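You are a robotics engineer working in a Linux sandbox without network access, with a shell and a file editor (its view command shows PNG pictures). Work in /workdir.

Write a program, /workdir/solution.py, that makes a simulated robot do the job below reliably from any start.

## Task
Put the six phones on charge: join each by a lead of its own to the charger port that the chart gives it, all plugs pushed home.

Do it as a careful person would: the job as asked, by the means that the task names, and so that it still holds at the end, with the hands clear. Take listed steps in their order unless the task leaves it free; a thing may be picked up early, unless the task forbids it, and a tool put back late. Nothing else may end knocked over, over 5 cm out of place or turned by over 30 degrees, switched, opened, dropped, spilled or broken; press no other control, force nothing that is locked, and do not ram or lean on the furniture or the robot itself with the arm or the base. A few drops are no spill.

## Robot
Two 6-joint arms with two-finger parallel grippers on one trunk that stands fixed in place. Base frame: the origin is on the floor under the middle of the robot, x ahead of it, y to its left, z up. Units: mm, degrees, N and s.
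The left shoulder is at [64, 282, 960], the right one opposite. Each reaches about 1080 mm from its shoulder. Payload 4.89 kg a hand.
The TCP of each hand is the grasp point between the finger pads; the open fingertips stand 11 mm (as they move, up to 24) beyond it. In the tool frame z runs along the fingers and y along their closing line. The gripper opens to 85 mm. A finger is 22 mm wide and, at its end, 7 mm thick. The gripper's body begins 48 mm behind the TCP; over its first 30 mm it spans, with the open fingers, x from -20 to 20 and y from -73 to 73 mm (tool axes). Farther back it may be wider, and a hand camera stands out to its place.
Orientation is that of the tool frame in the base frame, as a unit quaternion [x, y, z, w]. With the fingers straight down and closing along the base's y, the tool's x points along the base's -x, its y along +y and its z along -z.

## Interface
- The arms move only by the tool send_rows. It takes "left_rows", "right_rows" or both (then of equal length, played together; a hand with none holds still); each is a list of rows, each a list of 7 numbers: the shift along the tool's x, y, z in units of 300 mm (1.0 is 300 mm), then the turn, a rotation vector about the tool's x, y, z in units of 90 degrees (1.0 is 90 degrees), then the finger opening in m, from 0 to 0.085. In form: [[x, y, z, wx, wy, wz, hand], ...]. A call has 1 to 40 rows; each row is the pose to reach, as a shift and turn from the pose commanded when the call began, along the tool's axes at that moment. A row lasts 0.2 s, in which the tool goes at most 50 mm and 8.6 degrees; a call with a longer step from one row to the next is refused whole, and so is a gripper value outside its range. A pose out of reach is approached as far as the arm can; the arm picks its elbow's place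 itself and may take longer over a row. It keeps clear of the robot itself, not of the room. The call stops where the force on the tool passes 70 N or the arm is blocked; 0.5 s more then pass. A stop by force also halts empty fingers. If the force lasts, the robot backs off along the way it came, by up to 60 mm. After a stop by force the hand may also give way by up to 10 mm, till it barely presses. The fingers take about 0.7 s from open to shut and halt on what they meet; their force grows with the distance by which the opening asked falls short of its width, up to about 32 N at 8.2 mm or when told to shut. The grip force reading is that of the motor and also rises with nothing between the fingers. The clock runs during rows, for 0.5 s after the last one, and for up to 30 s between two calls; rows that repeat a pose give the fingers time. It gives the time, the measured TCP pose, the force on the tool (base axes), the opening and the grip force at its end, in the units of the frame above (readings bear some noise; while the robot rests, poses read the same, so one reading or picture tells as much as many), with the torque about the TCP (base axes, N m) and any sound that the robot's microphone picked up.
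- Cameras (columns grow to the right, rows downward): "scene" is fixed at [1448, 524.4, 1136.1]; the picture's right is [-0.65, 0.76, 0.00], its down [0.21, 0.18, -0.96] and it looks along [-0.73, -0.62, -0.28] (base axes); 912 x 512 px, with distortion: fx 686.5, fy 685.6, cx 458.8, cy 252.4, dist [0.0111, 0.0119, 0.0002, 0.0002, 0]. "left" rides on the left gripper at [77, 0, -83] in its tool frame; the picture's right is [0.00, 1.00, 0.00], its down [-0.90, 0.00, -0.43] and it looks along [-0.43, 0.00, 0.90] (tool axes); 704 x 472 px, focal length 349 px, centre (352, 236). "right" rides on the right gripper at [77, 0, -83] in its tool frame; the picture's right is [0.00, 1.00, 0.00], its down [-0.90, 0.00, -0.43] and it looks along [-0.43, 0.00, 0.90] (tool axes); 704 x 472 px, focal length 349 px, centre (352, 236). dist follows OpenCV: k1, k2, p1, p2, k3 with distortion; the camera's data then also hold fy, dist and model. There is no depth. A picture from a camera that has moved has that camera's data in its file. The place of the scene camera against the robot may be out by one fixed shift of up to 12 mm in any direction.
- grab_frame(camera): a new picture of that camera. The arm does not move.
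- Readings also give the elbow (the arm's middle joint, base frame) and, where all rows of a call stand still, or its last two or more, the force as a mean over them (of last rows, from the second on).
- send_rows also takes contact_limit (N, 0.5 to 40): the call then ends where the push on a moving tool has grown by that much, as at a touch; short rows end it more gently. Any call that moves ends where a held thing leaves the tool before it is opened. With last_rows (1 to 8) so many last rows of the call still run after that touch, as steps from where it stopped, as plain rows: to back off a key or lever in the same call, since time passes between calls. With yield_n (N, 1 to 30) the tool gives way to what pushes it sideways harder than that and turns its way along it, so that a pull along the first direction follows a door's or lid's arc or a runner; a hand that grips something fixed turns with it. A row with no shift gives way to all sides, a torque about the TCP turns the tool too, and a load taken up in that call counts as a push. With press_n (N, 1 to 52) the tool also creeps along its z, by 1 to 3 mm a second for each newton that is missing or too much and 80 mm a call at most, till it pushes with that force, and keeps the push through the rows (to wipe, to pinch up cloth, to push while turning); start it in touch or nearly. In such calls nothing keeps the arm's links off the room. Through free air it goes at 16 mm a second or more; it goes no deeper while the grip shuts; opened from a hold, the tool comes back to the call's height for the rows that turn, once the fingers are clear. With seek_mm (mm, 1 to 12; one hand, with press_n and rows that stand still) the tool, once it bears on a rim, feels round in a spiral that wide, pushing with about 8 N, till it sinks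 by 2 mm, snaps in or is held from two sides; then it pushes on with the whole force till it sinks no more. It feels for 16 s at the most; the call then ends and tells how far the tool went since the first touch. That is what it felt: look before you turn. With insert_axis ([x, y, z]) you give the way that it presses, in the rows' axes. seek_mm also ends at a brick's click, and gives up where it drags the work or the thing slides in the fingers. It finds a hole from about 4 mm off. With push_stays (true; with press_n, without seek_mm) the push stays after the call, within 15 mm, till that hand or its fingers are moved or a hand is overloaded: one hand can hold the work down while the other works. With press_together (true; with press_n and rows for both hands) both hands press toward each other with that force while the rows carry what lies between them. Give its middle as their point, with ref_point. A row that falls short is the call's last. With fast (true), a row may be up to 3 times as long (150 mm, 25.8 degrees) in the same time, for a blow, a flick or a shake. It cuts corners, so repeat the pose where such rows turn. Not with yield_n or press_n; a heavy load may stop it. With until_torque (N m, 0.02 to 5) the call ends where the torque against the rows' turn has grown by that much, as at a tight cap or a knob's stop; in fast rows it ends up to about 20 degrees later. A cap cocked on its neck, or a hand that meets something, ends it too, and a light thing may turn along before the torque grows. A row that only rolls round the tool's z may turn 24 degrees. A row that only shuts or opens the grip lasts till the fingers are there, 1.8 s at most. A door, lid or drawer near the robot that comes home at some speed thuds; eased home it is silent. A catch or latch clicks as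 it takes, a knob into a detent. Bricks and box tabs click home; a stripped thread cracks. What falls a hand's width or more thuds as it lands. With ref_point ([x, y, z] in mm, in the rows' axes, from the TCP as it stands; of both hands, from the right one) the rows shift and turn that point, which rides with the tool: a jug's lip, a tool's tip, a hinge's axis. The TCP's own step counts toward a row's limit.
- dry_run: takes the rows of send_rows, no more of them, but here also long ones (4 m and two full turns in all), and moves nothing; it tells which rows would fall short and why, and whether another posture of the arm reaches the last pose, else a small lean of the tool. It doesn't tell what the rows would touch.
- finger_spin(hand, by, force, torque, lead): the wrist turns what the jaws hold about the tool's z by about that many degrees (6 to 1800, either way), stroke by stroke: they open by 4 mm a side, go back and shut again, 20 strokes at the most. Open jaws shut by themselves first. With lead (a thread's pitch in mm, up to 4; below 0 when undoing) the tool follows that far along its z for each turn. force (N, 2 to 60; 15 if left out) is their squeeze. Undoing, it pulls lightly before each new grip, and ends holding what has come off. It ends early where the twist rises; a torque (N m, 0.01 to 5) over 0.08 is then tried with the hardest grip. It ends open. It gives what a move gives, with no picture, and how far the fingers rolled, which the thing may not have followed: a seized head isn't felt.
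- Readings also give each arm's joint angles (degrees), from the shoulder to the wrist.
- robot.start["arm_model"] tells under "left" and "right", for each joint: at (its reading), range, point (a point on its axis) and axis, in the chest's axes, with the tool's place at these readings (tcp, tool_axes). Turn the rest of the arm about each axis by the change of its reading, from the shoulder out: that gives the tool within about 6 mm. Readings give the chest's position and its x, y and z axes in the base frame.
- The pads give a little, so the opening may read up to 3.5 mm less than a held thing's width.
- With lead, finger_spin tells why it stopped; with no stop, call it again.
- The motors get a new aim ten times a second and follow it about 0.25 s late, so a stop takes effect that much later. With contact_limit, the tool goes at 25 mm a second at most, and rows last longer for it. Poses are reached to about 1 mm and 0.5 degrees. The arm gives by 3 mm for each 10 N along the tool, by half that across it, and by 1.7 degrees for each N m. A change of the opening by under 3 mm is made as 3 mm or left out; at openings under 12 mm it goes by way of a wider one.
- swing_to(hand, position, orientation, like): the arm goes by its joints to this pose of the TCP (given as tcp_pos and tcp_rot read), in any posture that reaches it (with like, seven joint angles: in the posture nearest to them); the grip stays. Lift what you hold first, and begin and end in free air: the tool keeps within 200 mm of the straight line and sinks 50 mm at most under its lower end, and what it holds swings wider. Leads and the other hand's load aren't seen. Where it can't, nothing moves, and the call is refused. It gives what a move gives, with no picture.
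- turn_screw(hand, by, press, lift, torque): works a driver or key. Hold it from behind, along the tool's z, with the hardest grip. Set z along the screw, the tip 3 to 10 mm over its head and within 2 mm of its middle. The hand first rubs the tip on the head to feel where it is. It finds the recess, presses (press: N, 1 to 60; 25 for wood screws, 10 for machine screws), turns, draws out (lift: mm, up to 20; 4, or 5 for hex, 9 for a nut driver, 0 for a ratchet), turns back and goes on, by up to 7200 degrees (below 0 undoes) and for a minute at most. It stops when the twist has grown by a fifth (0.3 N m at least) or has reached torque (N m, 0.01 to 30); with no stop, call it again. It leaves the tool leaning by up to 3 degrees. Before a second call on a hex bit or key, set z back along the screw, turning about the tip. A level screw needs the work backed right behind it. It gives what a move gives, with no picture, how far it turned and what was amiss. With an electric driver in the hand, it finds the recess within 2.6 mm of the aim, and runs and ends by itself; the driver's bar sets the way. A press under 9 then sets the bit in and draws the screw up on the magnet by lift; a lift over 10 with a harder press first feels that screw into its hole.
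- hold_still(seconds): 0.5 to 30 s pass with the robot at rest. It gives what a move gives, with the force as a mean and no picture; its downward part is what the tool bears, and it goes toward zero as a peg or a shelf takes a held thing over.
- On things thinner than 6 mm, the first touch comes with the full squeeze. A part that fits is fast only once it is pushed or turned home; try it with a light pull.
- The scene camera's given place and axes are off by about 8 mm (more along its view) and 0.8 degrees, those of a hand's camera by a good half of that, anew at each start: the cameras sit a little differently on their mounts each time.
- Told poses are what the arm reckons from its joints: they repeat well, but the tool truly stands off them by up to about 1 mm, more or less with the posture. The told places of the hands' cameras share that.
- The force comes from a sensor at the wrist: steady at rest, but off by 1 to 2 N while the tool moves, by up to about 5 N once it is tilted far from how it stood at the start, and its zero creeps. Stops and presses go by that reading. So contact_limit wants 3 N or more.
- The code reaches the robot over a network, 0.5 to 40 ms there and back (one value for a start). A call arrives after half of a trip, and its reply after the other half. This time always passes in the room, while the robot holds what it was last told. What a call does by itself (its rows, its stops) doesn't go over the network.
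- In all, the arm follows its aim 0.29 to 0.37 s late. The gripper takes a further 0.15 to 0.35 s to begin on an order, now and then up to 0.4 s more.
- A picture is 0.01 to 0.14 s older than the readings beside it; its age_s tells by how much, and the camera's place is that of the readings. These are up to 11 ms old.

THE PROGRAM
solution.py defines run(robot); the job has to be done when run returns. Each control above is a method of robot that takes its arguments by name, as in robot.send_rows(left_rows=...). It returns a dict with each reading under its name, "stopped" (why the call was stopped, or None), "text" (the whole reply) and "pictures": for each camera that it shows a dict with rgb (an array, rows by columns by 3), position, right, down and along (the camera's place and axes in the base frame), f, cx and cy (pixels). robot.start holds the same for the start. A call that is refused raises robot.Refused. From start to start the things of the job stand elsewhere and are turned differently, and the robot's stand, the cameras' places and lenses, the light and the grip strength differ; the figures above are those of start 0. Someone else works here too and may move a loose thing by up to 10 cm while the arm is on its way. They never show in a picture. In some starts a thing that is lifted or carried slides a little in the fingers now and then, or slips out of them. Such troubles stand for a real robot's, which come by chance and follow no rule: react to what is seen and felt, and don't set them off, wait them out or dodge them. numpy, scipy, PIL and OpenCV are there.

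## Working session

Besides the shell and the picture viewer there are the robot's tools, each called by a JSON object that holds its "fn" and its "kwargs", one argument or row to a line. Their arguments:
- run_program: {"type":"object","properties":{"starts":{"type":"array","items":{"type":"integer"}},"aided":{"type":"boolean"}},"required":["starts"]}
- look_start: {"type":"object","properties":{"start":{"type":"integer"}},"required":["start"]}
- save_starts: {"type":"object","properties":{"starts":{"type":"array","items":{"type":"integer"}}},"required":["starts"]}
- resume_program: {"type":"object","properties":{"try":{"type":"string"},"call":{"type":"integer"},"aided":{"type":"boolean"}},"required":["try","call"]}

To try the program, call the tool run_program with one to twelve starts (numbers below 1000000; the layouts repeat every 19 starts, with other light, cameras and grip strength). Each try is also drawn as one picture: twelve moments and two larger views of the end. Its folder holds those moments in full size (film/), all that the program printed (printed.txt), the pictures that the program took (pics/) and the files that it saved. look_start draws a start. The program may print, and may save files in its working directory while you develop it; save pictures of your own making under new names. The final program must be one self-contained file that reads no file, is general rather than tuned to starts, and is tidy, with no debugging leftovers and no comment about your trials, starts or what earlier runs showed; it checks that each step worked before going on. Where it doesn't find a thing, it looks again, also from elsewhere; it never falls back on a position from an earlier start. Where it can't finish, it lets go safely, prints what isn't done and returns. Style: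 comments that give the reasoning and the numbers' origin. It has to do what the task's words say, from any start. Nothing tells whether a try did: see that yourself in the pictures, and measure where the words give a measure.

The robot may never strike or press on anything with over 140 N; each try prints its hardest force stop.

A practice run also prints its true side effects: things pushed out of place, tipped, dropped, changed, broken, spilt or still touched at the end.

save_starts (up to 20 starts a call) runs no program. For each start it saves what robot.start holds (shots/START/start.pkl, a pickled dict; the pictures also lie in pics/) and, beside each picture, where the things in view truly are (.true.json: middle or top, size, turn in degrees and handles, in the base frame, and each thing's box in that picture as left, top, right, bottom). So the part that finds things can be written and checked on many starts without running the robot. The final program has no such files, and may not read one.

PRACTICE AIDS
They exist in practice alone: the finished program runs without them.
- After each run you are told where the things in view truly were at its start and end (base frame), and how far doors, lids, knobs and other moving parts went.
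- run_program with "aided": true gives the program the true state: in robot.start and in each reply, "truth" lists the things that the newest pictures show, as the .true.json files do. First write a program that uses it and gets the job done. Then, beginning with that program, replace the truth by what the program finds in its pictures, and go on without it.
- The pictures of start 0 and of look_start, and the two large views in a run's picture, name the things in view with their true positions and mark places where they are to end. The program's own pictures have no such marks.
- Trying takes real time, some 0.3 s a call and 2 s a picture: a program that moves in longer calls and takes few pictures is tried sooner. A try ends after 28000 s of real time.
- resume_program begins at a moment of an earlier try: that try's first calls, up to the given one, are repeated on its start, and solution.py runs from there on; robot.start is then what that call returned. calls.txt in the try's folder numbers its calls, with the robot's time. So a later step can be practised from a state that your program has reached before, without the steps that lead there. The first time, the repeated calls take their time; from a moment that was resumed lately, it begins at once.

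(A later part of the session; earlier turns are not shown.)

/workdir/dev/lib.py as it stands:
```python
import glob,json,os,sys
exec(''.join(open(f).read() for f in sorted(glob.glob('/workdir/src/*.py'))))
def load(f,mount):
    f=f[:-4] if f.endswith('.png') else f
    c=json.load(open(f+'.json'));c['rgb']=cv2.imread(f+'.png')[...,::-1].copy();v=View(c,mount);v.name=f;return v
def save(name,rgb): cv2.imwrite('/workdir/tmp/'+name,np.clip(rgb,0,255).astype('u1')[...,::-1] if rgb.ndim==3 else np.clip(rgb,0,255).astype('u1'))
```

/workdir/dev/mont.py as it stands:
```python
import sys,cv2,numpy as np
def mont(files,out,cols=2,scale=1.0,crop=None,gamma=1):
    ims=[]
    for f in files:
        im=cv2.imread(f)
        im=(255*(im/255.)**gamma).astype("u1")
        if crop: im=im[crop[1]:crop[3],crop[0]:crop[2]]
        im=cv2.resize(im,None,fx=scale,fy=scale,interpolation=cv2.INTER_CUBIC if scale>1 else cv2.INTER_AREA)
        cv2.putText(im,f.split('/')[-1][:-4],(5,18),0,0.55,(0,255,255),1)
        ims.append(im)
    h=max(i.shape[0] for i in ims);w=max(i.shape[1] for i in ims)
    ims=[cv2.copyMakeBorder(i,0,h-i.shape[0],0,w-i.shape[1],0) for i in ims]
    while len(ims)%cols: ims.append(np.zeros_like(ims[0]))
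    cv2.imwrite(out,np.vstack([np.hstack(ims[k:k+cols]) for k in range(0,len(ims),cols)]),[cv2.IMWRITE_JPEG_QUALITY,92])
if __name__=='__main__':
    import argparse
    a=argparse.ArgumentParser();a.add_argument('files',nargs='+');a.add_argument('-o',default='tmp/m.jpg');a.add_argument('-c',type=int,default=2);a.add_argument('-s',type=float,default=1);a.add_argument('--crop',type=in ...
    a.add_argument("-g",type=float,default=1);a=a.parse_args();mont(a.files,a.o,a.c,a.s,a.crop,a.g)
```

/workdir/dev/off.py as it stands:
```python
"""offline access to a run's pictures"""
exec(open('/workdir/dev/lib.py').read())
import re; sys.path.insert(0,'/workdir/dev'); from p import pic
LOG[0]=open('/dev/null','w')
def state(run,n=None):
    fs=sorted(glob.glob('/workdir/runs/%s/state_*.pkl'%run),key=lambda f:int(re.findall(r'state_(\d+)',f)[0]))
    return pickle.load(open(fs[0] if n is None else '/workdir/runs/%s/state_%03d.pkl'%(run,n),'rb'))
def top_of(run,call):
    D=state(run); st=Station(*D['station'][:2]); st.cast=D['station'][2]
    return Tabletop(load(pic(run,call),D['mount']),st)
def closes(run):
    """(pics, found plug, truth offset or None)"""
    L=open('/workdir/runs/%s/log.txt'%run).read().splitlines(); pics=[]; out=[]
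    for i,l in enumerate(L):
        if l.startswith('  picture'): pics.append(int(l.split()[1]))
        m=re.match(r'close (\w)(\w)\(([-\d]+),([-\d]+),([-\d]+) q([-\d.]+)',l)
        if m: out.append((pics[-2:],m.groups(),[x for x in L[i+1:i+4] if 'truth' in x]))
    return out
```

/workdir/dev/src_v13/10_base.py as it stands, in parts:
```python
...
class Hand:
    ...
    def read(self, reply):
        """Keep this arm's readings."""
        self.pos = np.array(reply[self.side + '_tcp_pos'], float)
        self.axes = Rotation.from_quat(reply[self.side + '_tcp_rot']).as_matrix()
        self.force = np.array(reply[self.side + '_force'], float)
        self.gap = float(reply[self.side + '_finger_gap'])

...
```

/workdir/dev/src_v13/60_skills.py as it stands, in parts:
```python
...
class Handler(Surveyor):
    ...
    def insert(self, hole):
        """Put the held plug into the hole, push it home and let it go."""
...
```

```bash
cd /workdir; cat > tmp/t31.py <<'E'
# list grab_frame pictures of a final run with time and camera pose
import sys,glob,json,numpy as np
run=sys.argv[1]
calls=[l.split() for l in open('/workdir/runs/%s/calls.txt'%run)]
files=sorted(glob.glob('/workdir/runs/%s/pics/*_right.json'%run),key=lambda f:int(f.split('/')[-1].split('_')[0]))
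print(len(files),sum(c[3]=='grab_frame' for c in calls),[f.split('/')[-1] for f in files[:8]],[f.split('/')[-1] for f in files[-4:]])
print(open(files[3]).read()[:900])
E
python tmp/t31.py 049_start3029; cat dev/p.py; cat dev/ov.py
```

```text
369 368 ['000_right.json', '005_right.json', '007_right.json', '010_right.json', '012_right.json', '014_right.json', '017_right.json', '019_right.json'] ['1413_right.json', '1415_right.json', '1417_right.json', '1419_right.json']
{"position": [840.0, 34.1, 972.7], "right": [0.9653, 0.089, 0.2455], "down": [-0.2029, -0.3361, 0.9197], "along": [0.1644, -0.9376, -0.3063], "f": 348.8, "cx": 352.0, "cy": 236.0, "age_s": 0.018}
"""montage by call number: p.py RUN n n .. [RUN n ..] [-c -s --crop -g]"""
import sys,glob,re,argparse; sys.path.insert(0,'/workdir/dev')
def pic(run,call):
    run='/workdir/runs/'+run
    grabs=[int(l.split()[1]) for l in open(run+'/log.txt') if l.startswith('  picture')]
    files=sorted(glob.glob(run+'/pics/*_right.png'),key=lambda f:int(f.split('/')[-1].split('_')[0]))
    return files[len(files)-len(grabs)+grabs.index(call)]
if __name__=='__main__':
    from mont import mont
    a=argparse.ArgumentParser();a.add_argument('items',nargs='+');a.add_argument('-c',type=int,default=3);a.add_argument('-s',type=float,default=.6);a.add_argument('--crop',type=int,nargs=4);a.add_argument('-g',type=float,default=1);a=a.parse_args()
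    files=[]
    for i in a.items:
        if i.isdigit(): files.append(pic(run,int(i)))
        elif i.endswith('.png'): files.append(i)
        else: run=i
    mont(files,'/workdir/tmp/m.png',a.c,a.s,a.crop,a.g)
"""montage of the first picture of each step: ov.py RUN [from to] [-c -s]"""
import sys,re,subprocess
run=sys.argv[1]; lo,hi=(int(sys.argv[2]),int(sys.argv[3])) if len(sys.argv)>3 else (0,1e9)
L=open('/workdir/runs/%s/log.txt'%run).read().splitlines(); out=[]; want=False
for l in L:
    if l.startswith('-- state'): want=lo<=int(l.split()[2])<=hi
    if l.startswith('  picture'):
        last=l.split()[1]
        if want: out.append(last); want=False
if hi>=int(last) and last not in out: out.append(last)
print(out)
subprocess.run(['python','/workdir/dev/p.py',run,*out,'-c','4','-s','0.7','--crop','90','50','590','360']+sys.argv[4:])
```

```bash
cd /workdir; sed -n 266,478p src/60_skills.py
```

```text
        # there, a cable would lever its plug out.  Each runs somewhere in a band 16 mm wide.
        for other in self.seated():
            high += 0.3 * ((other.kind is SMALL) & (ahead[0] < 45)
                           & (abs(beside[0] - self.across(other.hole.place)) < 8))

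        def crossed(layer, footprint):
            """About 1 if a cable runs through the footprint."""
            return min(layer[footprint].sum() / (20 * CABLE_WIDTH), 1.2)

        def risk(choice):
            """In cables met; a detour counts for a fraction of one."""
            aside, back = choice
            row = abs(along - back) < FINGER_WIDTH / 2 + 2
            landing, swept = abs(across - aside) < 9, abs(across - aside / 2) < abs(aside) / 2 + 9
            total = (crossed(high, row & landing) + 0.7 * crossed(level, row & swept)
                     + abs(aside) / 150 + abs(back) / 100 + 0.2 * (back < 0) + 0.2 * self.whim(end))
            if grasp:
                under_fingers = abs(abs(across) - grasp.opening / 2 - FINGER_THICK / 2) < 4
                total += crossed(low, row & under_fingers)
            return total

        def possible(aside, back):
            others = [other for other in self.ends if other is not end]
            return (self.fits(over + aside * sideways + back * backward, axes, 0, self.seated())
                    and (not grasp or self.lands(grasp, back * backward, others)))

        choices = sorted(itertools.product(range(-30, 31, 6), LANDINGS if grasp else [0]), key=risk)
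        aside, back = next((choice for choice in choices if possible(*choice)), (0, 0))
        log('  way', aside, back, '%.2f of %.2f' % (risk((aside, back)), risk((0, 0))))  #D
        return aside * sideways, back * backward, risk((aside, back))

    def hemmed(self, plug, tops):
        """Whether a cable runs along a plug's flank.  The fingers would pinch it too, and fling its
        lead about.  One that is high above the plug shows there in only one of the pictures."""
        slanted, top = tops
        foot = np.append(plug.front[:2], self.station.table + CABLE_WIDTH / 2)
        outward = plug.kind.width / 2 + np.arange(2, 5.1, 0.5)
        others = top.without([plug]).sum(2)
        for turn in (-90, 90):
            flank = grid(foot, direction(plug.heading + turn), direction(plug.heading), outward,
                         np.arange(2, plug.kind.length + 1))
            both = np.minimum(top.read(others, top.as_seen(flank)),
                              slanted.read(slanted.cover, slanted.as_seen(flank)))
            if both.max(1).mean() > 0.65:
                return True
        return False

    def come_over(self, end, over, axes, aside):
        """Bring the shut fingers down by so much `aside` of a plug, and then to just above it."""
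        hand, entry = self.hand, over + aside
        high = entry - 85 * axes[:, 2] / -axes[2, 2]
        hand.move(leg(high, hand.leaned(high, axes), 0, dwell=2),
                  leg(entry - 35 * axes[:, 2], axes, step=30))
        # The force reading wanders while the hand moves, so one stop may be a false one.
        if not hand.travel(leg(entry, step=5, dwell=1), leg(over, step=5, dwell=1),
                           contact_limit=5):
            hand.travel(leg(np.append(hand.pos[:2], over[2]), step=3), leg(over, step=3, dwell=1),
                        contact_limit=5)
        if np.linalg.norm(hand.pos - over) > 4:
            raise Trouble('the way to the %s plug is barred' % end.kind.name)

    def take(self, end, grasp, aside, back):
        """Pick up a loose plug, with the fingers coming down so far `aside` and `back` from it."""
        hand, kind, plug = self.hand, end.kind, end.plug
        log('take', plug, grasp.turn, grasp.pitch, grasp.roll)  #D
        self.come_over(end, grasp.over + back, grasp.axes, aside)
        hand.grip(grasp.opening)
        # On their way along the plug the fingertips keep 1.5 mm off the table, or they would jam.
        down = grasp.pos + back + 1.5 * back.any() * UP
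        if not hand.travel(leg(down, step=2), contact_limit=4):
            # They stand on something; if that is a cable, they can pass over it and still bite.
            if hand.pos[2] - grasp.pos[2] > CABLE_WIDTH + 1:
                raise Trouble('something lies beside the %s plug' % kind.name)
            hand.travel(leg(hand.pos + (0.4 + back.any() - 0.1 * grasp.roll) * UP))
        if back.any():
            along = leg(np.append(grasp.pos[:2], hand.aim[2]), step=4, dwell=1)
            if not hand.travel(along, contact_limit=5):
                raise Trouble('a cable holds the fingers off the %s plug' % kind.name)
            hand.travel(leg(hand.aim - 1.5 * UP))
        hand.grip(0)
        # On the plug alone, the gap is within 2 mm of its width; a cable adds 3.6 mm.
        if hand.gap > kind.width + 2.2 and hand.pos[2] < grasp.pos[2] + 2:
            # A cable is caught along with the plug: take the plug above it.
            hand.grip(grasp.opening)
            hand.travel(leg(np.append(grasp.pos[:2], grasp.pos[2] + CABLE_WIDTH - grasp.rough)))
            hand.grip(0)
        if not -1.5 < hand.gap - kind.width < 2.2:
            if not plug.measured:
                end.searched.append(plug.middle)
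            raise Trouble('the fingers closed to %.1f mm on the %s plug' % (hand.gap, kind.name))
        # The pads turn the plug about its middle until it lies square between them.
        middle = hand.axes.T @ (plug.middle - hand.pos) * [1, 0, 1]
        front = middle - kind.length / 2 * plug_axis(grasp.pitch)
        log('hold', front, hand.gap)  #D
        self.hold = Hold(end, front, grasp.pitch, rough=grasp.rough or not plug.measured)
        end.fumbles, end.setbacks, end.searched = 0, 0, []
        if back @ plug.axis > 0:
            # The cable that was pushed forward lies on the tip, which is drawn out from under it.
            hand.travel(leg(hand.pos + back + 5 * plug.axis + 2 * UP, step=5), contact_limit=6)
        if not self.rise(contact_limit=6):
            # Mostly the gripper has only brushed a cable, but that may have shifted the plug in it.
            self.hold.rough = True
            if not self.rise(contact_limit=14):
                raise Trouble('the %s plug is caught under something, or has slipped' % kind.name)
        self.check_hold()

    def check_hold(self):
        """The grip's width tells whether the plug is still there, and has not rolled in it."""
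        kind, gap = self.hold.kind, self.hand.gap
        if self.hold.roll:
            # The pads give by 0.2 mm; another 0.4 mm are lost when the plug rolls by 14 degrees.
            sound = -0.6 < gap - np.hypot(kind.width, kind.height) < 2
        else:
            sound = abs(gap - kind.width) < 2
        if not sound:
            raise Trouble('the fingers are %.1f mm apart with the %s plug' % (gap, kind.name))

    def held_front(self):
        """Where the front face of the held plug is."""
        return self.hand.pos + self.hand.axes @ self.hold.front

    def put_down(self, laid):
        """Lay the held plug on the table like this one."""
        hand, hold = self.hand, self.hold
        log('put down', laid)  #D
        axes = hand_frame(laid.heading, hold.pitch, hold.roll)
        pos = laid.front - axes @ hold.front
        self.rise()
        hand.turn_toward(axes)
        near = pos + 20 * UP
        hand.travel(self.above(pos, axes), leg(near, hand.leaned(near, axes), step=25, dwell=1))
        hand.travel(leg(pos - UP, step=3), contact_limit=4)
        hold.end.plug = laid
        self.let_go()

    def let_go(self):
        """Open the fingers by no more than frees the plug, as others may sit close by, and rise."""
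        if not self.hand.opening:
            self.hand.grip(self.hand.gap + 9)
        self.hold = None
        self.rise()

    def slide(self, end, shift, turn, tops, nearer=0):
        """Press a fingertip on a plug and draw it along over the table by this shift and turn.

        This needs no room beside the plug, and the hand may lean as far as the reach asks for.
        A plug at the very limit of that is first drawn a short way, and pressed so much `nearer`.
        """
        hand, plug, kind, way = self.hand, end.plug, end.kind, shift / FOLLOWS
        # The finger begins on the plug's trailing side, as it creeps forward over it.
        sideways = direction(plug.heading - 90)
        early = np.clip((shift - way) @ sideways / 2, 2 - kind.width / 2, kind.width / 2 - 2)
        early += np.copysign(nearer, shift @ sideways)
        sink = (plug.middle[2] - self.station.table - kind.height / 2) * UP

        def stroke(back, skew, roll):
            """Poses along the way, with the hand growing as upright as the reach allows."""
            spot = plug.at(kind.length / 2 + back) + early * sideways + kind.height / 2 * UP

            def pose(share, last_roll):
                axes = hand_frame(plug.heading + skew + share * turn, 0,
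                                  roll + share * (last_roll - roll))
                edge = [0, -np.sign(roll) * FINGER_THICK, FINGER_LENGTH]
                return spot + share * way - axes @ edge, axes

            last_roll = next((less for less in np.sign(roll) * np.arange(6, abs(roll), 3)
                              if self.reaches(*pose(1, less - 2 * np.sign(roll)))), roll)
            return (pose(share, last_roll) for share in np.linspace(0, 1, 5))

        def oddness(choice):
            """Best is an upright fingertip on the plug's middle, with its long edge along it."""
            back, skew, roll = choice
            return (3 * abs(back) + abs(wrapped(2 * skew)) / 8 + abs(roll) + 8 * self.whim(end)
                    + abs(wrapped(plug.heading + skew - self.station.heading)) / 10)

        def possible(choice):
            return all(self.fits(pos - sink, axes, 0, self.seated())
                       for pos, axes in stroke(*choice))

        # Near the robot, a hand that leans far would fold the arm up against itself.
        lean = 48 if self.overreach(plug) > -60 else 24
        if nearer:
            choices = itertools.product((0, -7), range(-180, 180, 5), range(36, lean + 1))
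        else:
            choices = itertools.product((0, 8, 16), range(-180, 180, 15), range(-lean, lean + 1, 3))
        choice = next(filter(possible, sorted(choices, key=oddness)), None)
        if not choice and nearer < kind.width / 2 - 3:
            short = shift * min(22 / np.linalg.norm(shift), 1)
            return self.slide(end, short, 0, tops, nearer + 1.5)
        if not choice:
            raise Trouble('the %s plug at %s is out of reach' % (kind.name, plug.middle.round()))
        log('slide', plug, shift[:2], '%.0f' % turn, 'near', nearer, 'hand', *choice)  #D
        (first, axes), *others = stroke(*choice)
        over = first + (2 + 0.25 * abs(plug.tilt)) * UP
        self.come_over(end, over, axes, self.way_in(end, over, axes, tops)[0])
        hand.travel(leg(first - sink - 6 * UP, step=2), contact_limit=4)
        # 1.2 mm beyond the touch make some 4 N.  At over 10 mm a second the fingertip would skid.
        pressed = (hand.pos[2] - first[2] - 1.2) * UP
        log('  pressed', pressed[2])  #D
        hand.travel(leg(first + pressed, dwell=1),
                    *(leg(pos + pressed, axes, step=1.8) for pos, axes in others),
                    leg(dwell=1), leg(others[-1][0] + pressed + 5 * UP), contact_limit=9)
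        end.plug = plug.moved(shift - sink, turn)
        self.rise(contact_limit=5)

    def pitches_for(self, hole):
        """With which pitches of the hand a plug from the table can be put into this hole."""
        station, good = self.station, []
        for pitch in (0, 5, 10, 15):
            # This is where `Grasp` leaves a plug's front in the tool's axes.
            seat = hole.place - hand_frame(station.heading, pitch) @ [-14 - 0.3 * pitch, 0, 21]
            if all(self.reaches(seat + ahead * station.ahead, hand_frame(station.heading, pitch, 1))
                   for ahead in (0, hole.kind.tip_length + 5)):
```

```bash
cd /workdir; cat > tmp/t31.py <<'E'
# first overview pictures of a final run: t31.py RUN from_time to_time
import sys,glob,json,numpy as np
sys.path.insert(0,'/workdir/dev')
from mont import mont
run=sys.argv[1]; lo,hi=float(sys.argv[2]),float(sys.argv[3])
calls=[l.split() for l in open('/workdir/runs/%s/calls.txt'%run)]
grabs=[c for c in calls if c[3]=='grab_frame']
files=sorted(glob.glob('/workdir/runs/%s/pics/*_right.json'%run),key=lambda f:int(f.split('/')[-1].split('_')[0]))[1:]
out=[]
for c,f in zip(grabs,files):
    j=json.load(open(f)); p=j['position']
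    if lo<=float(c[1])<=hi and (len(sys.argv)>4 or p[2]>1115 and abs(j['right'][2])<0.05):
        out.append(f[:-4]+'png'); print(c[0],c[1],f.split('/')[-1][:-11],p if len(sys.argv)>4 else '',end=' | ')
print()
if len(sys.argv)>4: mont(out,'/workdir/tmp/m.png',4,0.55,None,1)
else: mont(out,'/workdir/tmp/m.png',5,0.7,(130,60,560,380),1)
E
python tmp/t31.py 049_start3029 1500 2720
```

```text
739 1521.7 802  | 761 1585.4 825  | 780 1624.0 844  | 795 1655.5 859  | 841 1740.7 906  | 866 1788.0 932  | 890 1833.7 956  | 912 1880.3 979  | 927 1914.0 994  | 945 1950.0 1013  | 963 1986.8 1031  | 976 2015.3 1044  | 995 2049.8 1063  | 1006 2067.9 1075  | 1021 2096.8 1090  | 1032 2115.6 1101  | 1054 2180.2 1124  | 1065 2198.6 1135  | 1076 2215.7 1146  | 1087 2232.3 1157  | 1098 2249.0 1168  | 1109 2268.1 1179  | 1120 2287.3 1191  | 1131 2306.6 1202  | 1142 2325.4 1213  | 1157 2359.1 1228  | 1172 2391.7 1243  | 1228 2498.5 1300  | 1238 2515.4 1310  | 1248 2532.7 1321  | 1259 2549.7 1332  | 1270 2569.8 1343  | 1280 2586.7 1353  | 1291 2602.6 1364  | 1320 2663.2 1393  | 1337 2697.9 1411  | 
```

View /workdir/tmp/m.png

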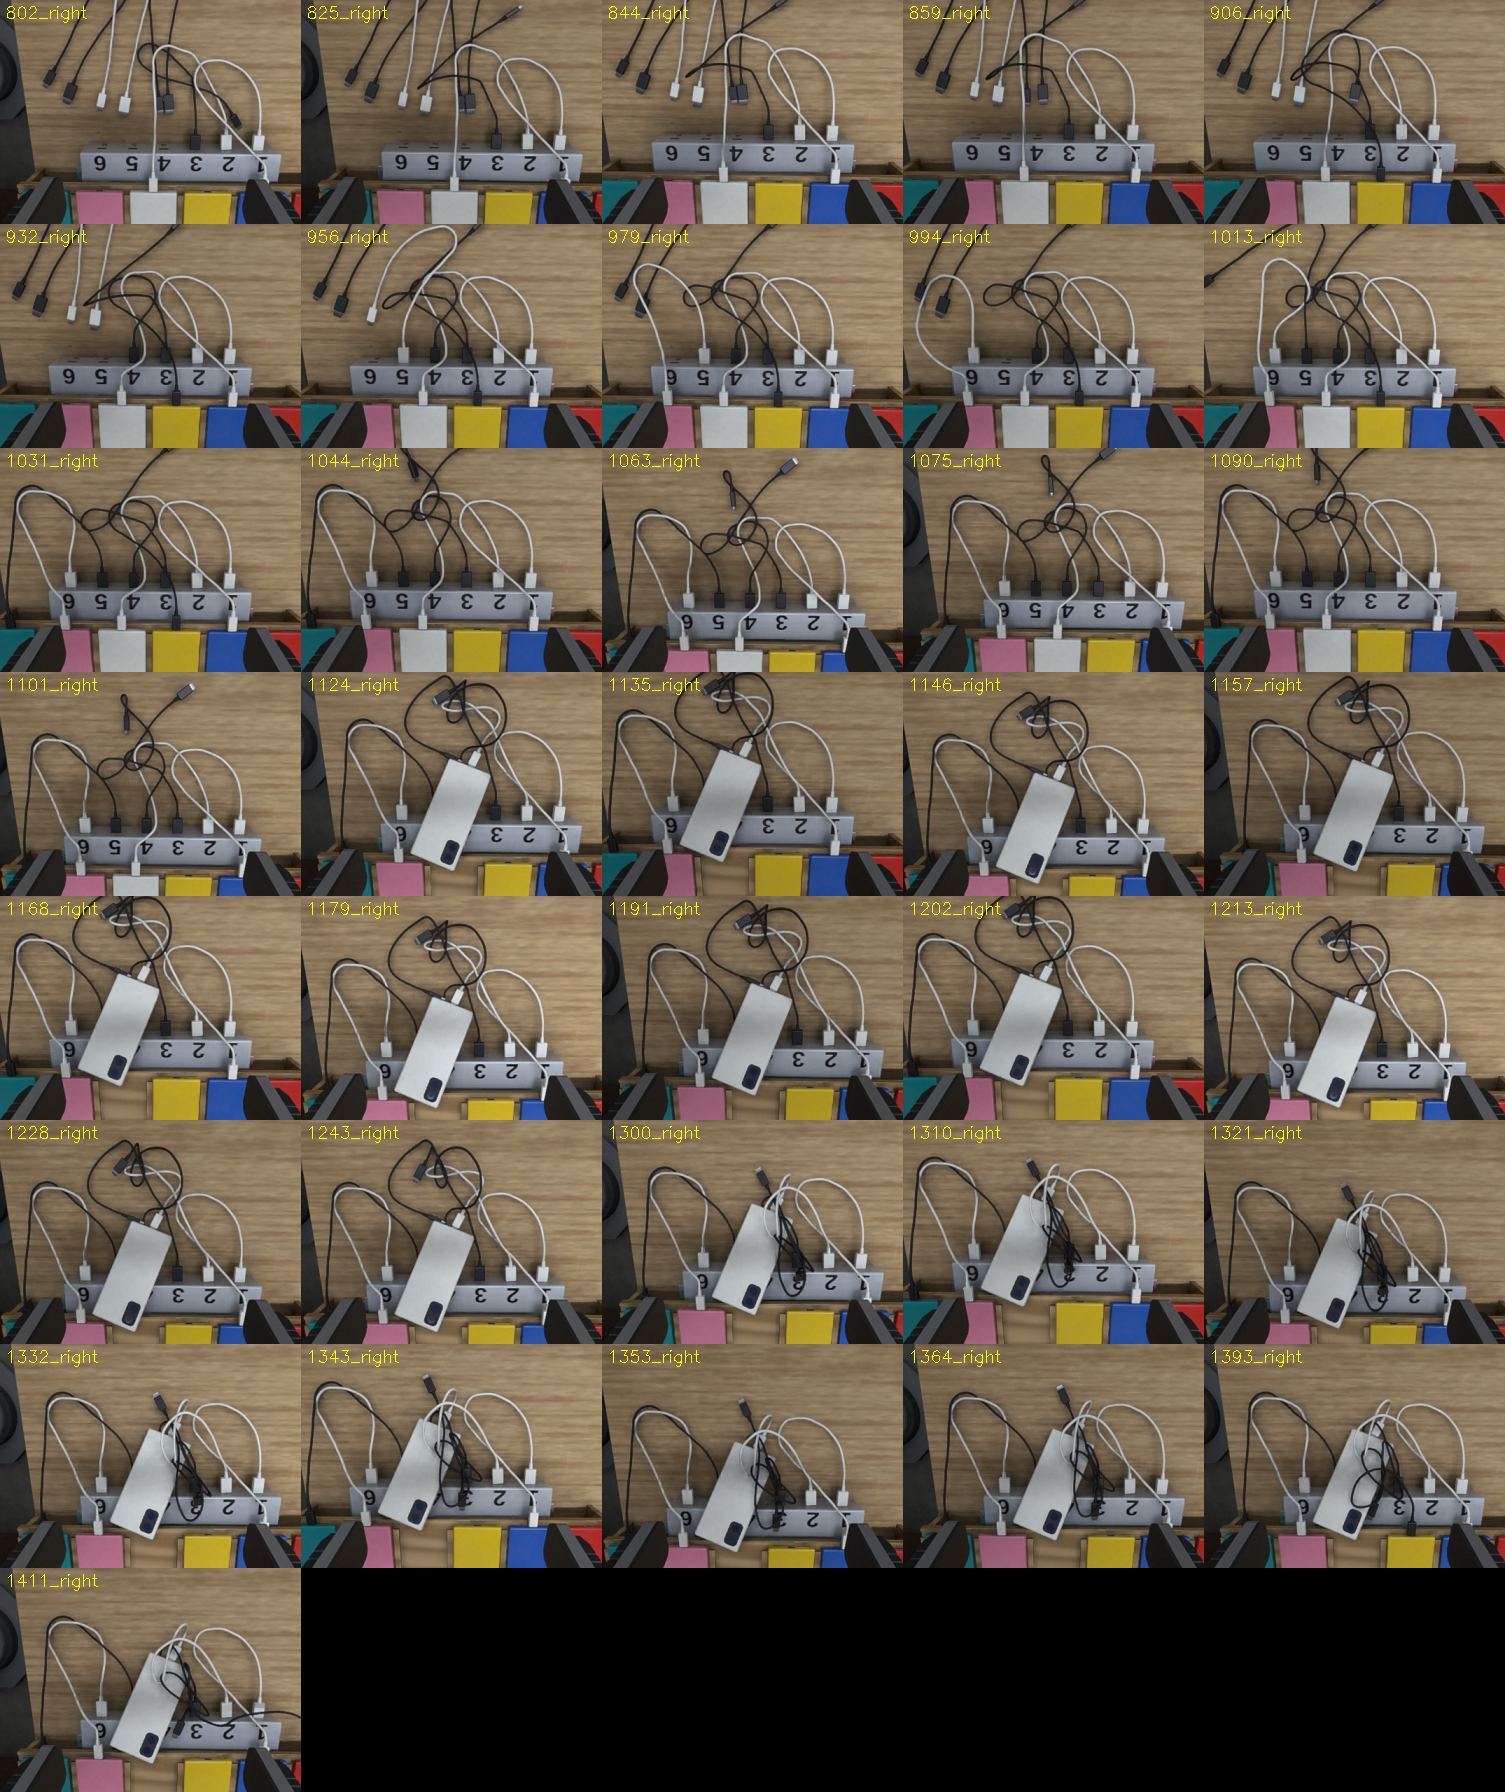

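```bash
cd /workdir; python tmp/t31.py 049_start3029 0 1520; cp tmp/m.png tmp/m1.png;  python tmp/t31.py 049_start3031 0 3020 | cut -c1-1500; python -c "
from PIL import Image; print(Image.open('/workdir/tmp/m.png').size)"
```

```text
4 6.4 005  | 23 32.1 028  | 38 58.5 047  | 59 96.8 074  | 70 121.0 088  | 88 155.1 110  | 103 186.8 128  | 118 218.5 146  | 134 248.1 164  | 191 357.6 227  | 201 375.3 238  | 216 410.6 255  | 226 427.1 266  | 247 472.3 288  | 262 505.6 305  | 277 531.6 321  | 292 558.3 336  | 307 585.4 352  | 322 612.2 368  | 337 640.2 384  | 352 676.1 400  | 373 721.1 422  | 384 741.8 433  | 399 778.5 449  | 410 799.5 461  | 421 819.1 472  | 432 838.0 484  | 460 893.8 513  | 475 930.6 529  | 491 970.2 545  | 506 997.5 561  | 521 1024.7 576  | 536 1056.4 592  | 559 1099.1 616  | 574 1134.1 631  | 594 1168.2 652  | 610 1206.5 668  | 626 1247.0 685  | 642 1288.3 702  | 658 1331.2 718  | 674 1372.8 735  | 696 1434.0 758  | 711 1467.9 773  | 
4 6.2 005  | 23 32.6 028  | 45 73.6 056  | 67 114.6 084  | 82 146.9 103  | 104 187.8 129  | 125 228.1 153  | 136 245.4 166  | 147 263.3 178  | 158 281.1 190  | 185 354.0 220  | 203 389.4 240  | 224 434.6 263  | 236 466.1 277  | 248 497.5 290  | 266 531.8 309  | 277 560.2 321  | 288 586.3 333  | 299 615.3 345  | 327 671.0 374  | 343 706.6 391  | 361 738.3 410  | 381 771.8 431  | 396 798.0 447  | 418 862.6 470  | 437 900.2 490  | 457 940.4 511  | 472 974.6 526  | 483 993.8 538  | 494 1013.0 549  | 516 1075.0 572  | 527 1093.0 583  | 538 1111.0 595  | 560 1154.8 617  | 585 1200.0 643  | 604 1233.1 663  | 619 1266.2 678  | 641 1309.6 701  | 666 1356.5 726  | 685 1395.1 746  | 711 1444.8 773  | 733 1485.8 795  | 751 1521.1 814  | 809 1632.4 873  | 829 1665.6 893  | 844 1691.1 909  | 859 1722.3 924  | 870 1740.3 935  | 892 1805.2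 958  | 903 1823.2 969  | 914 1841.5 980  | 932 1881.2 999  | 950 1920.5 1017  | 972 1985.9 1040  | 983 2002.6 1051  | 994 2019.6 1062  | 1005 2036.2 1073  | 1024 2076.0 1092  | 1036 2097.5 1105  | 1053 2134.4 1122  | 1075 2196.8 1145  | 1097 2244.0 1167  | 1114 2280.3 1184  | 1144 2359.4 1215  | 1155 2377.0 1226  | 1166 2393.9 1237  | 1181 2425.2 1252  | 1196 2451.7 1268  | 1211 2482.6 1283  | 1222 2498.4 1294  | 1431 2917.5 1506  | 
(1505, 3360)
```

View /workdir/tmp/m1.png

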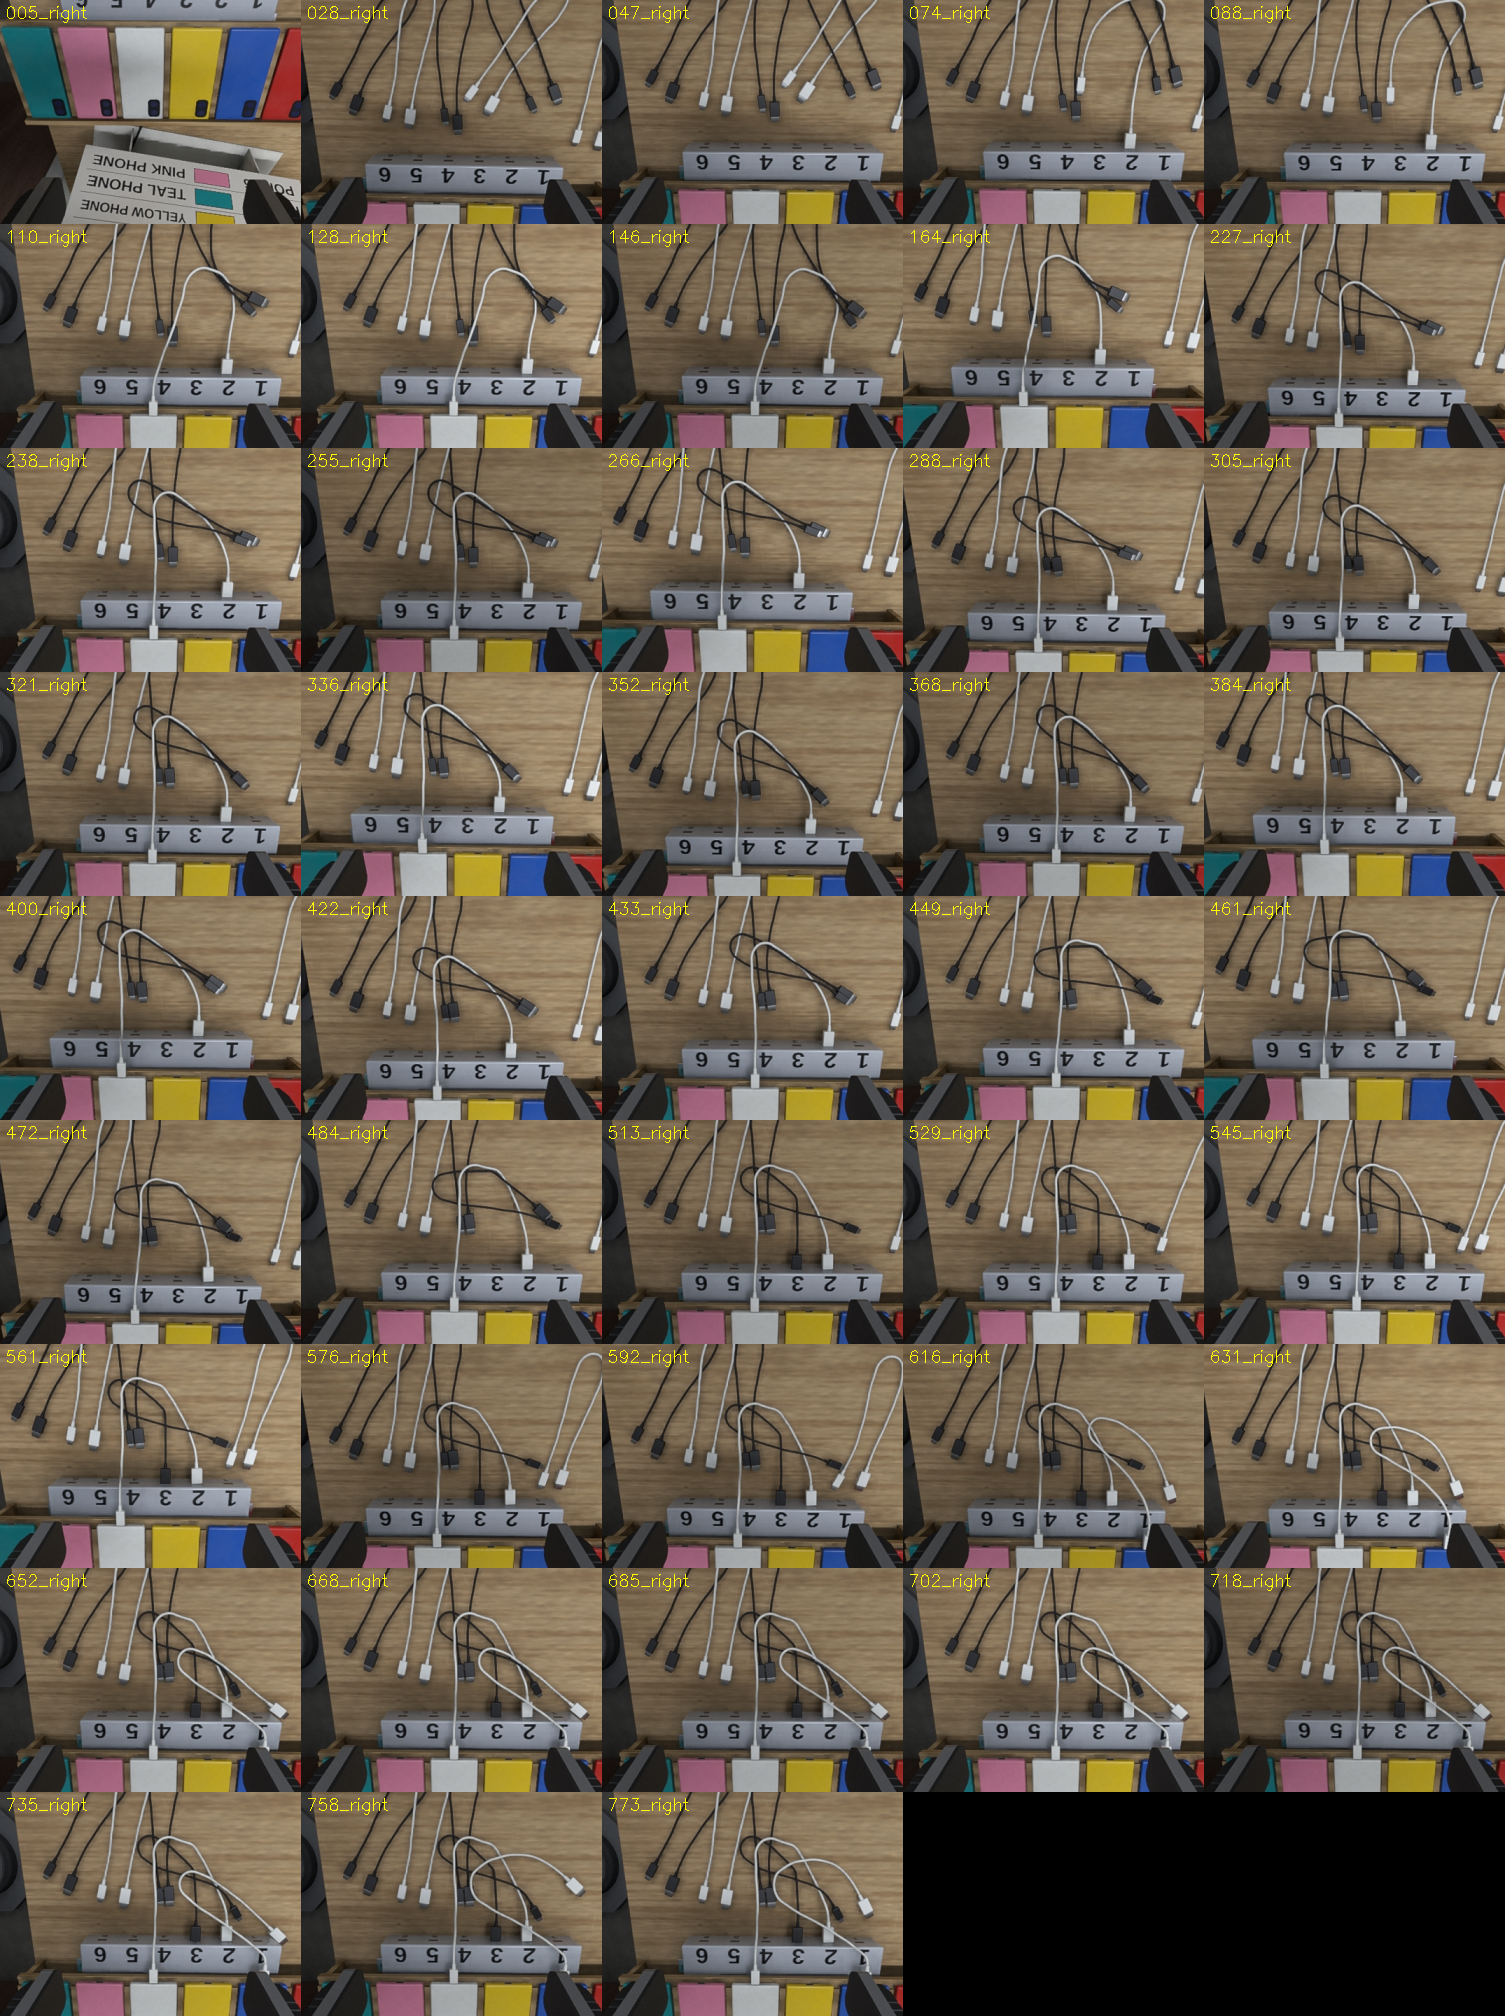

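```bash
cd /workdir; sed -i "s/else: mont(out,'\/workdir\/tmp\/m.png',5,0.7,(130,60,560,380),1)/else: mont(out,'\/workdir\/tmp\/m.png',6,0.6,(130,30,560,380),1)/" tmp/t31.py; python tmp/t31.py 049_start3031 0 1400 >/dev/null; cp tmp/m.png tmp/m1.png;  python tmp/t31.py 049_start3031 1400 3020 > /dev/null; cp tmp/m.png tmp/m2.png
```

```text
(no output)
```

View /workdir/tmp/m1.png

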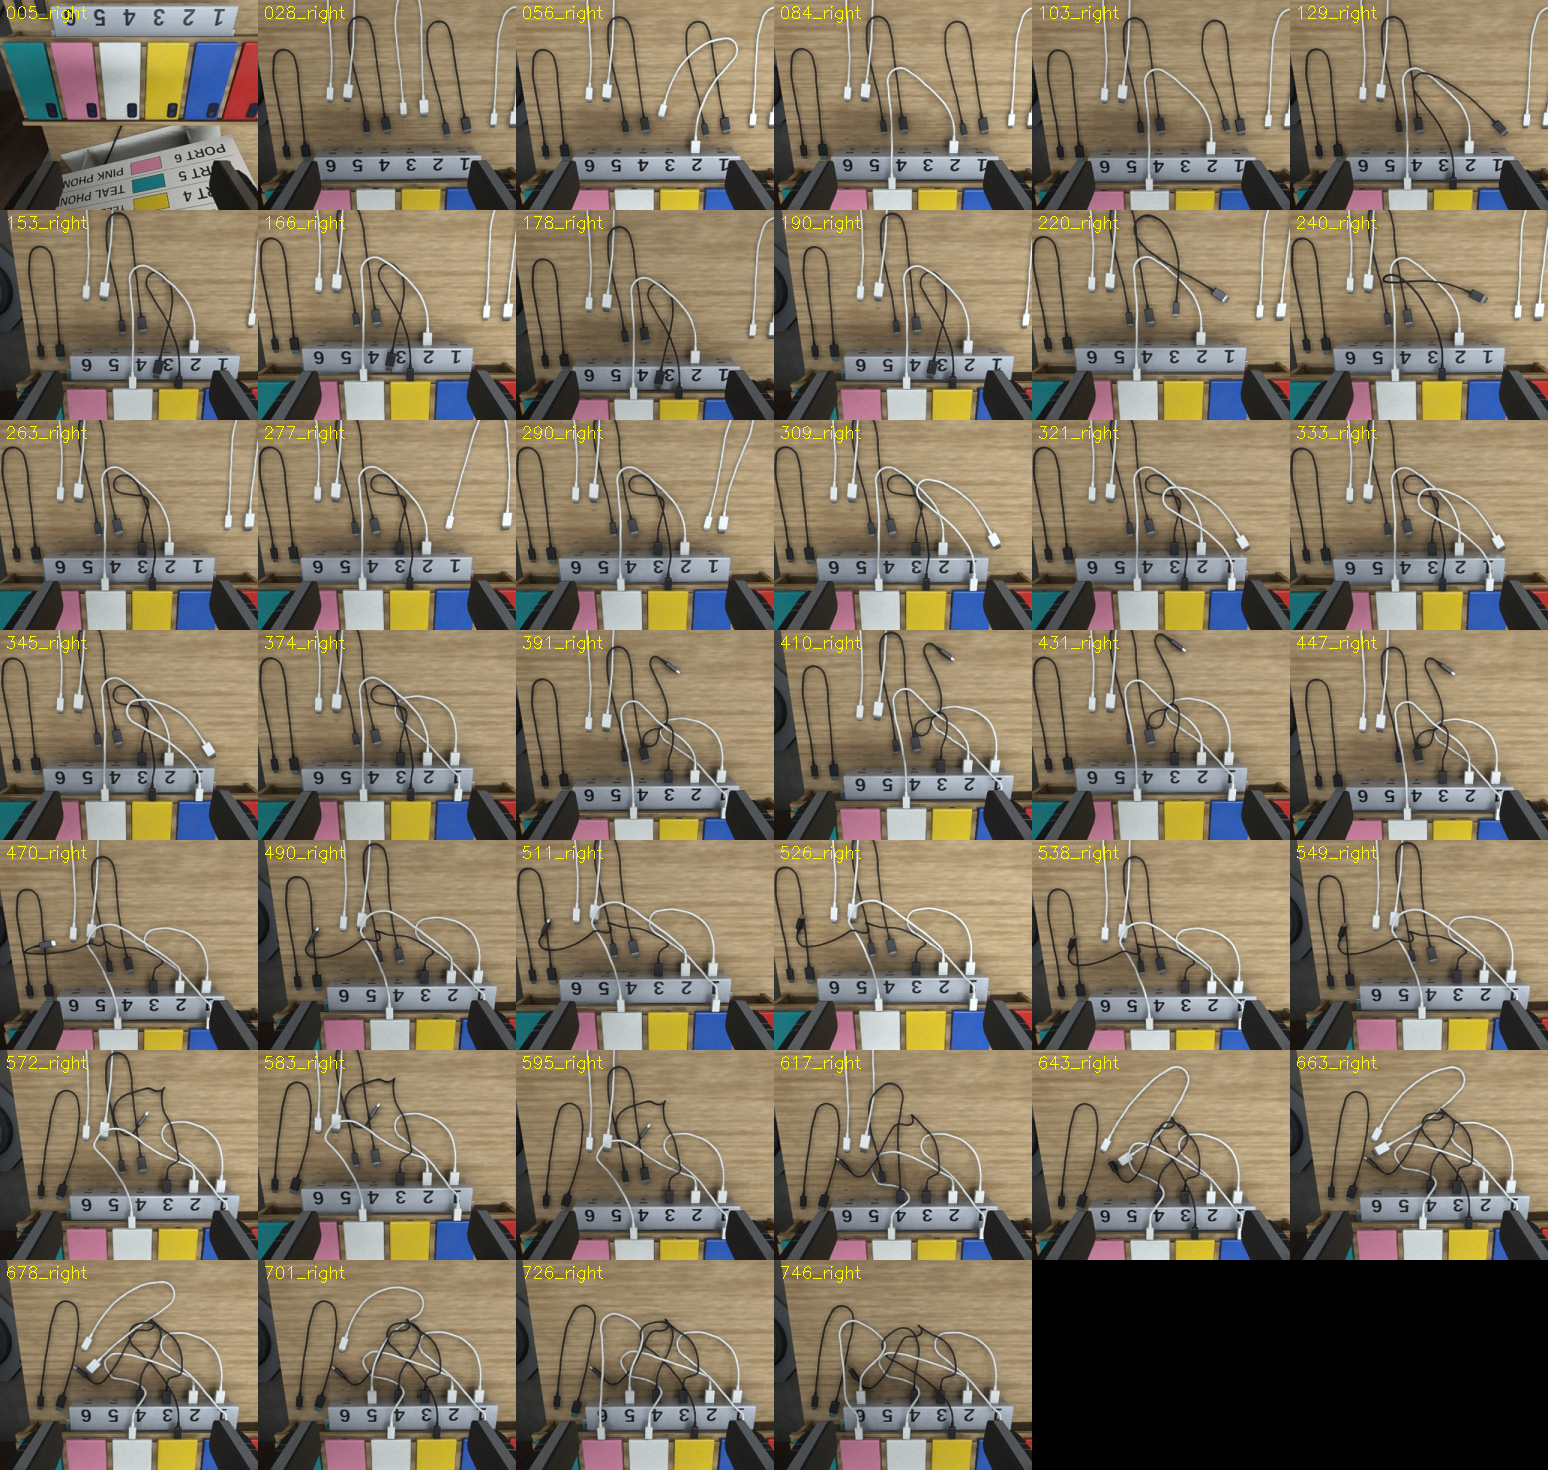

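View /workdir/tmp/m2.png

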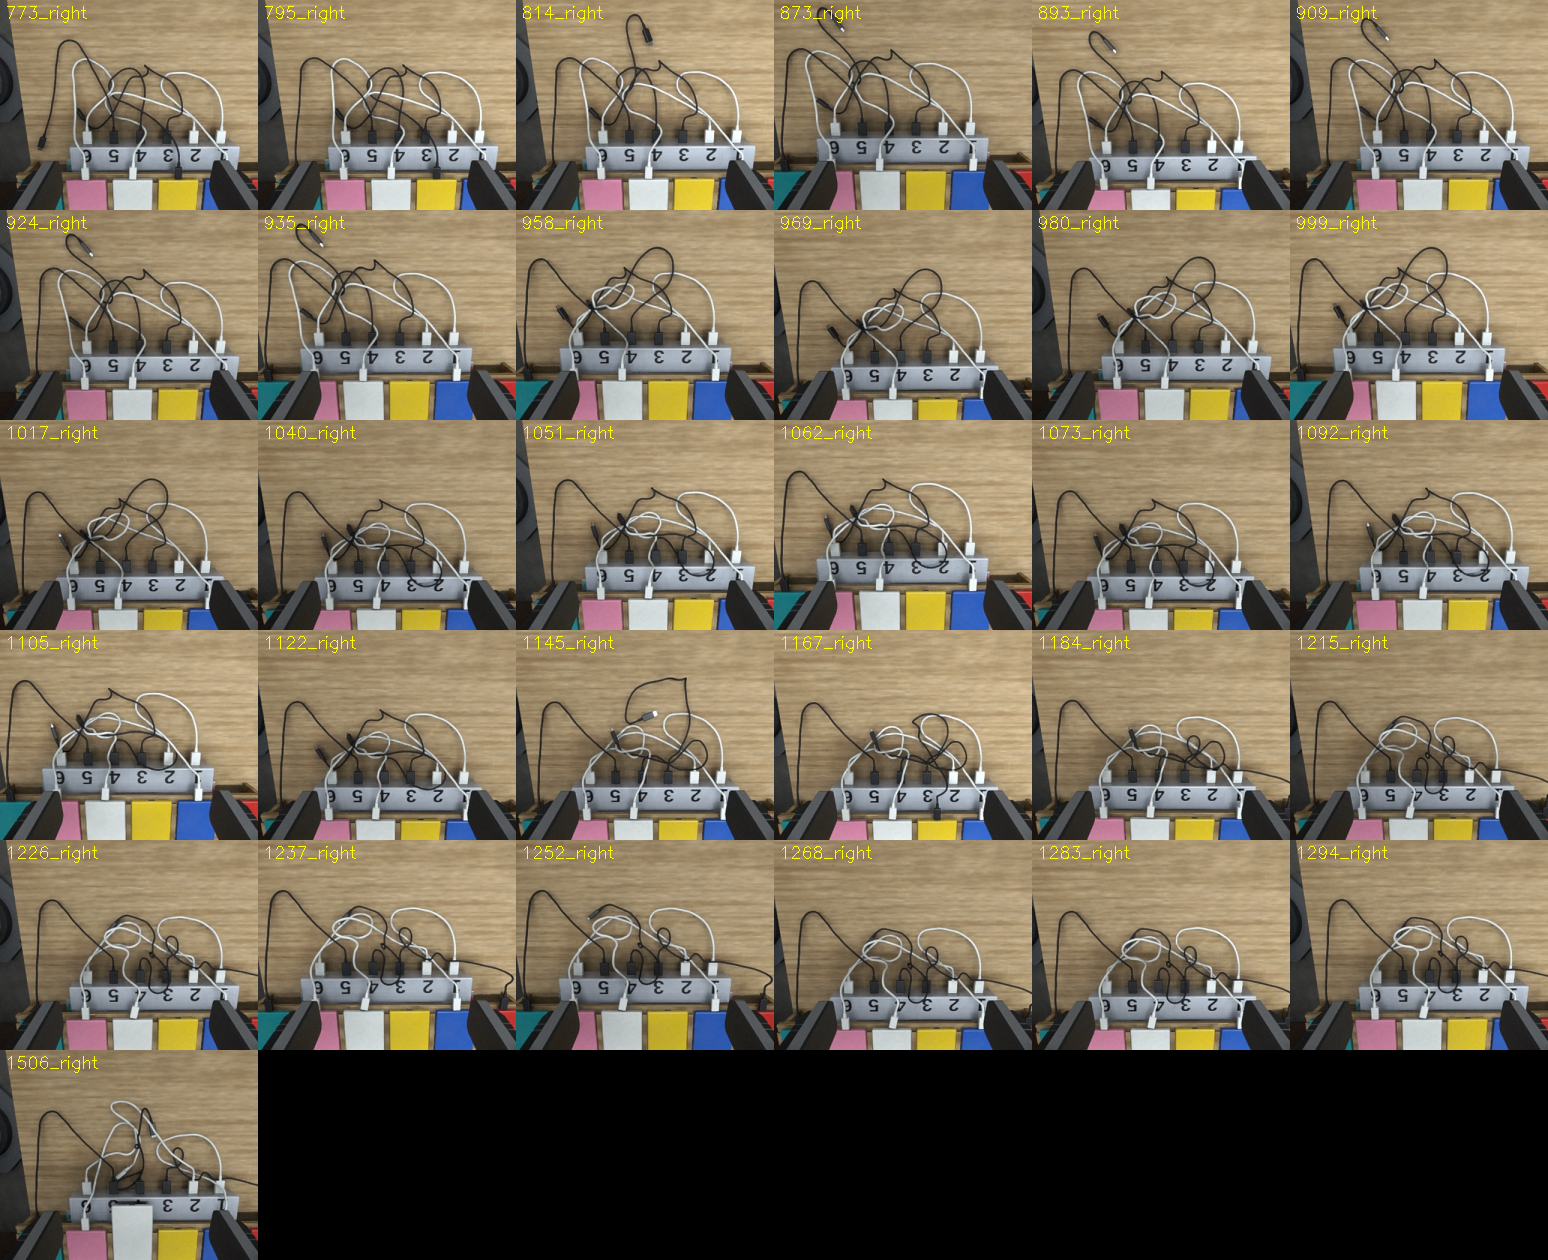

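```bash
cd /workdir; sed -n '327,345p;361,418p' runs/049_start3031/calls.txt | awk '{printf "%s:%s%s ", $1,$2,($4=="grab_frame"?"*":"")}'; echo; python - <<'E'
import sys,glob,json,numpy as np
sys.path.insert(0,'/workdir/dev')
exec(open('/workdir/dev/off.py').read())
from mont import mont
run='049_start3031'
calls=[l.split() for l in open('/workdir/runs/%s/calls.txt'%run)]
grabs=[c for c in calls if c[3]=='grab_frame']
files=sorted(glob.glob('/workdir/runs/%s/pics/*_right.json'%run),key=lambda f:int(f.split('/')[-1].split('_')[0]))[1:]
out=[]
for c,f in zip(grabs,files):
    j=json.load(open(f)); p=j['position']
    if 343<=int(c[0])<=470 and p[2]<1000: out.append(f[:-4]+'png'); print(c[0],f.split('/')[-1],p)
mont(out,'/workdir/tmp/m.png',4,1.0,(200,120,520,400),1)
E
```

```text
327:671.0* 328:676.6 329:679.9 330:681.4 331:683.9 332:686.3 333:688.6 334:691.0 335:692.5 336:695.0 337:696.1 338:699.6 339:701.2 340:702.5 341:704.2 342:706.6 343:706.6* 344:711.6 345:711.6* 361:738.3* 362:743.1 363:743.2* 364:745.3 365:745.3* 366:750.2 367:750.3* 368:751.9 369:752.0* 370:755.1 371:757.6 372:758.9 373:760.2 374:761.9 375:763.2 376:764.1 377:765.4 378:766.8 379:768.9 380:771.8 381:771.8* 382:777.0 383:777.0* 384:779.1 385:779.1* 386:784.2 387:784.2* 388:785.9 389:785.9* 390:788.9 391:791.1 392:792.2 393:793.7 394:795.4 395:797.9 396:798.0* 397:802.9 398:802.9* 399:805.1 400:805.1* 401:810.5 402:813.5 403:814.8 404:816.5 405:817.8 406:820.3 407:823.8 408:840.1 409:842.0 410:848.2 411:850.9 412:853.2 413:855.9 414:857.4 415:858.7 416:860.3 417:862.6 418:862.6* 
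349 398_right.json [674.5, 145.0, 938.9]
351 400_right.json [761.5, 183.5, 949.5]
367 416_right.json [675.1, 142.0, 939.8]
369 418_right.json [762.5, 182.1, 950.1]
387 437_right.json [675.5, 143.1, 938.9]
389 439_right.json [762.5, 182.3, 949.5]
424 476_right.json [551.0, 138.7, 939.3]
426 478_right.json [659.8, 75.5, 939.0]
443 496_right.json [500.3, 95.7, 939.1]
445 498_right.json [625.4, 82.5, 939.2]
463 517_right.json [498.5, 95.2, 940.4]
465 519_right.json [622.6, 82.9, 939.3]
```

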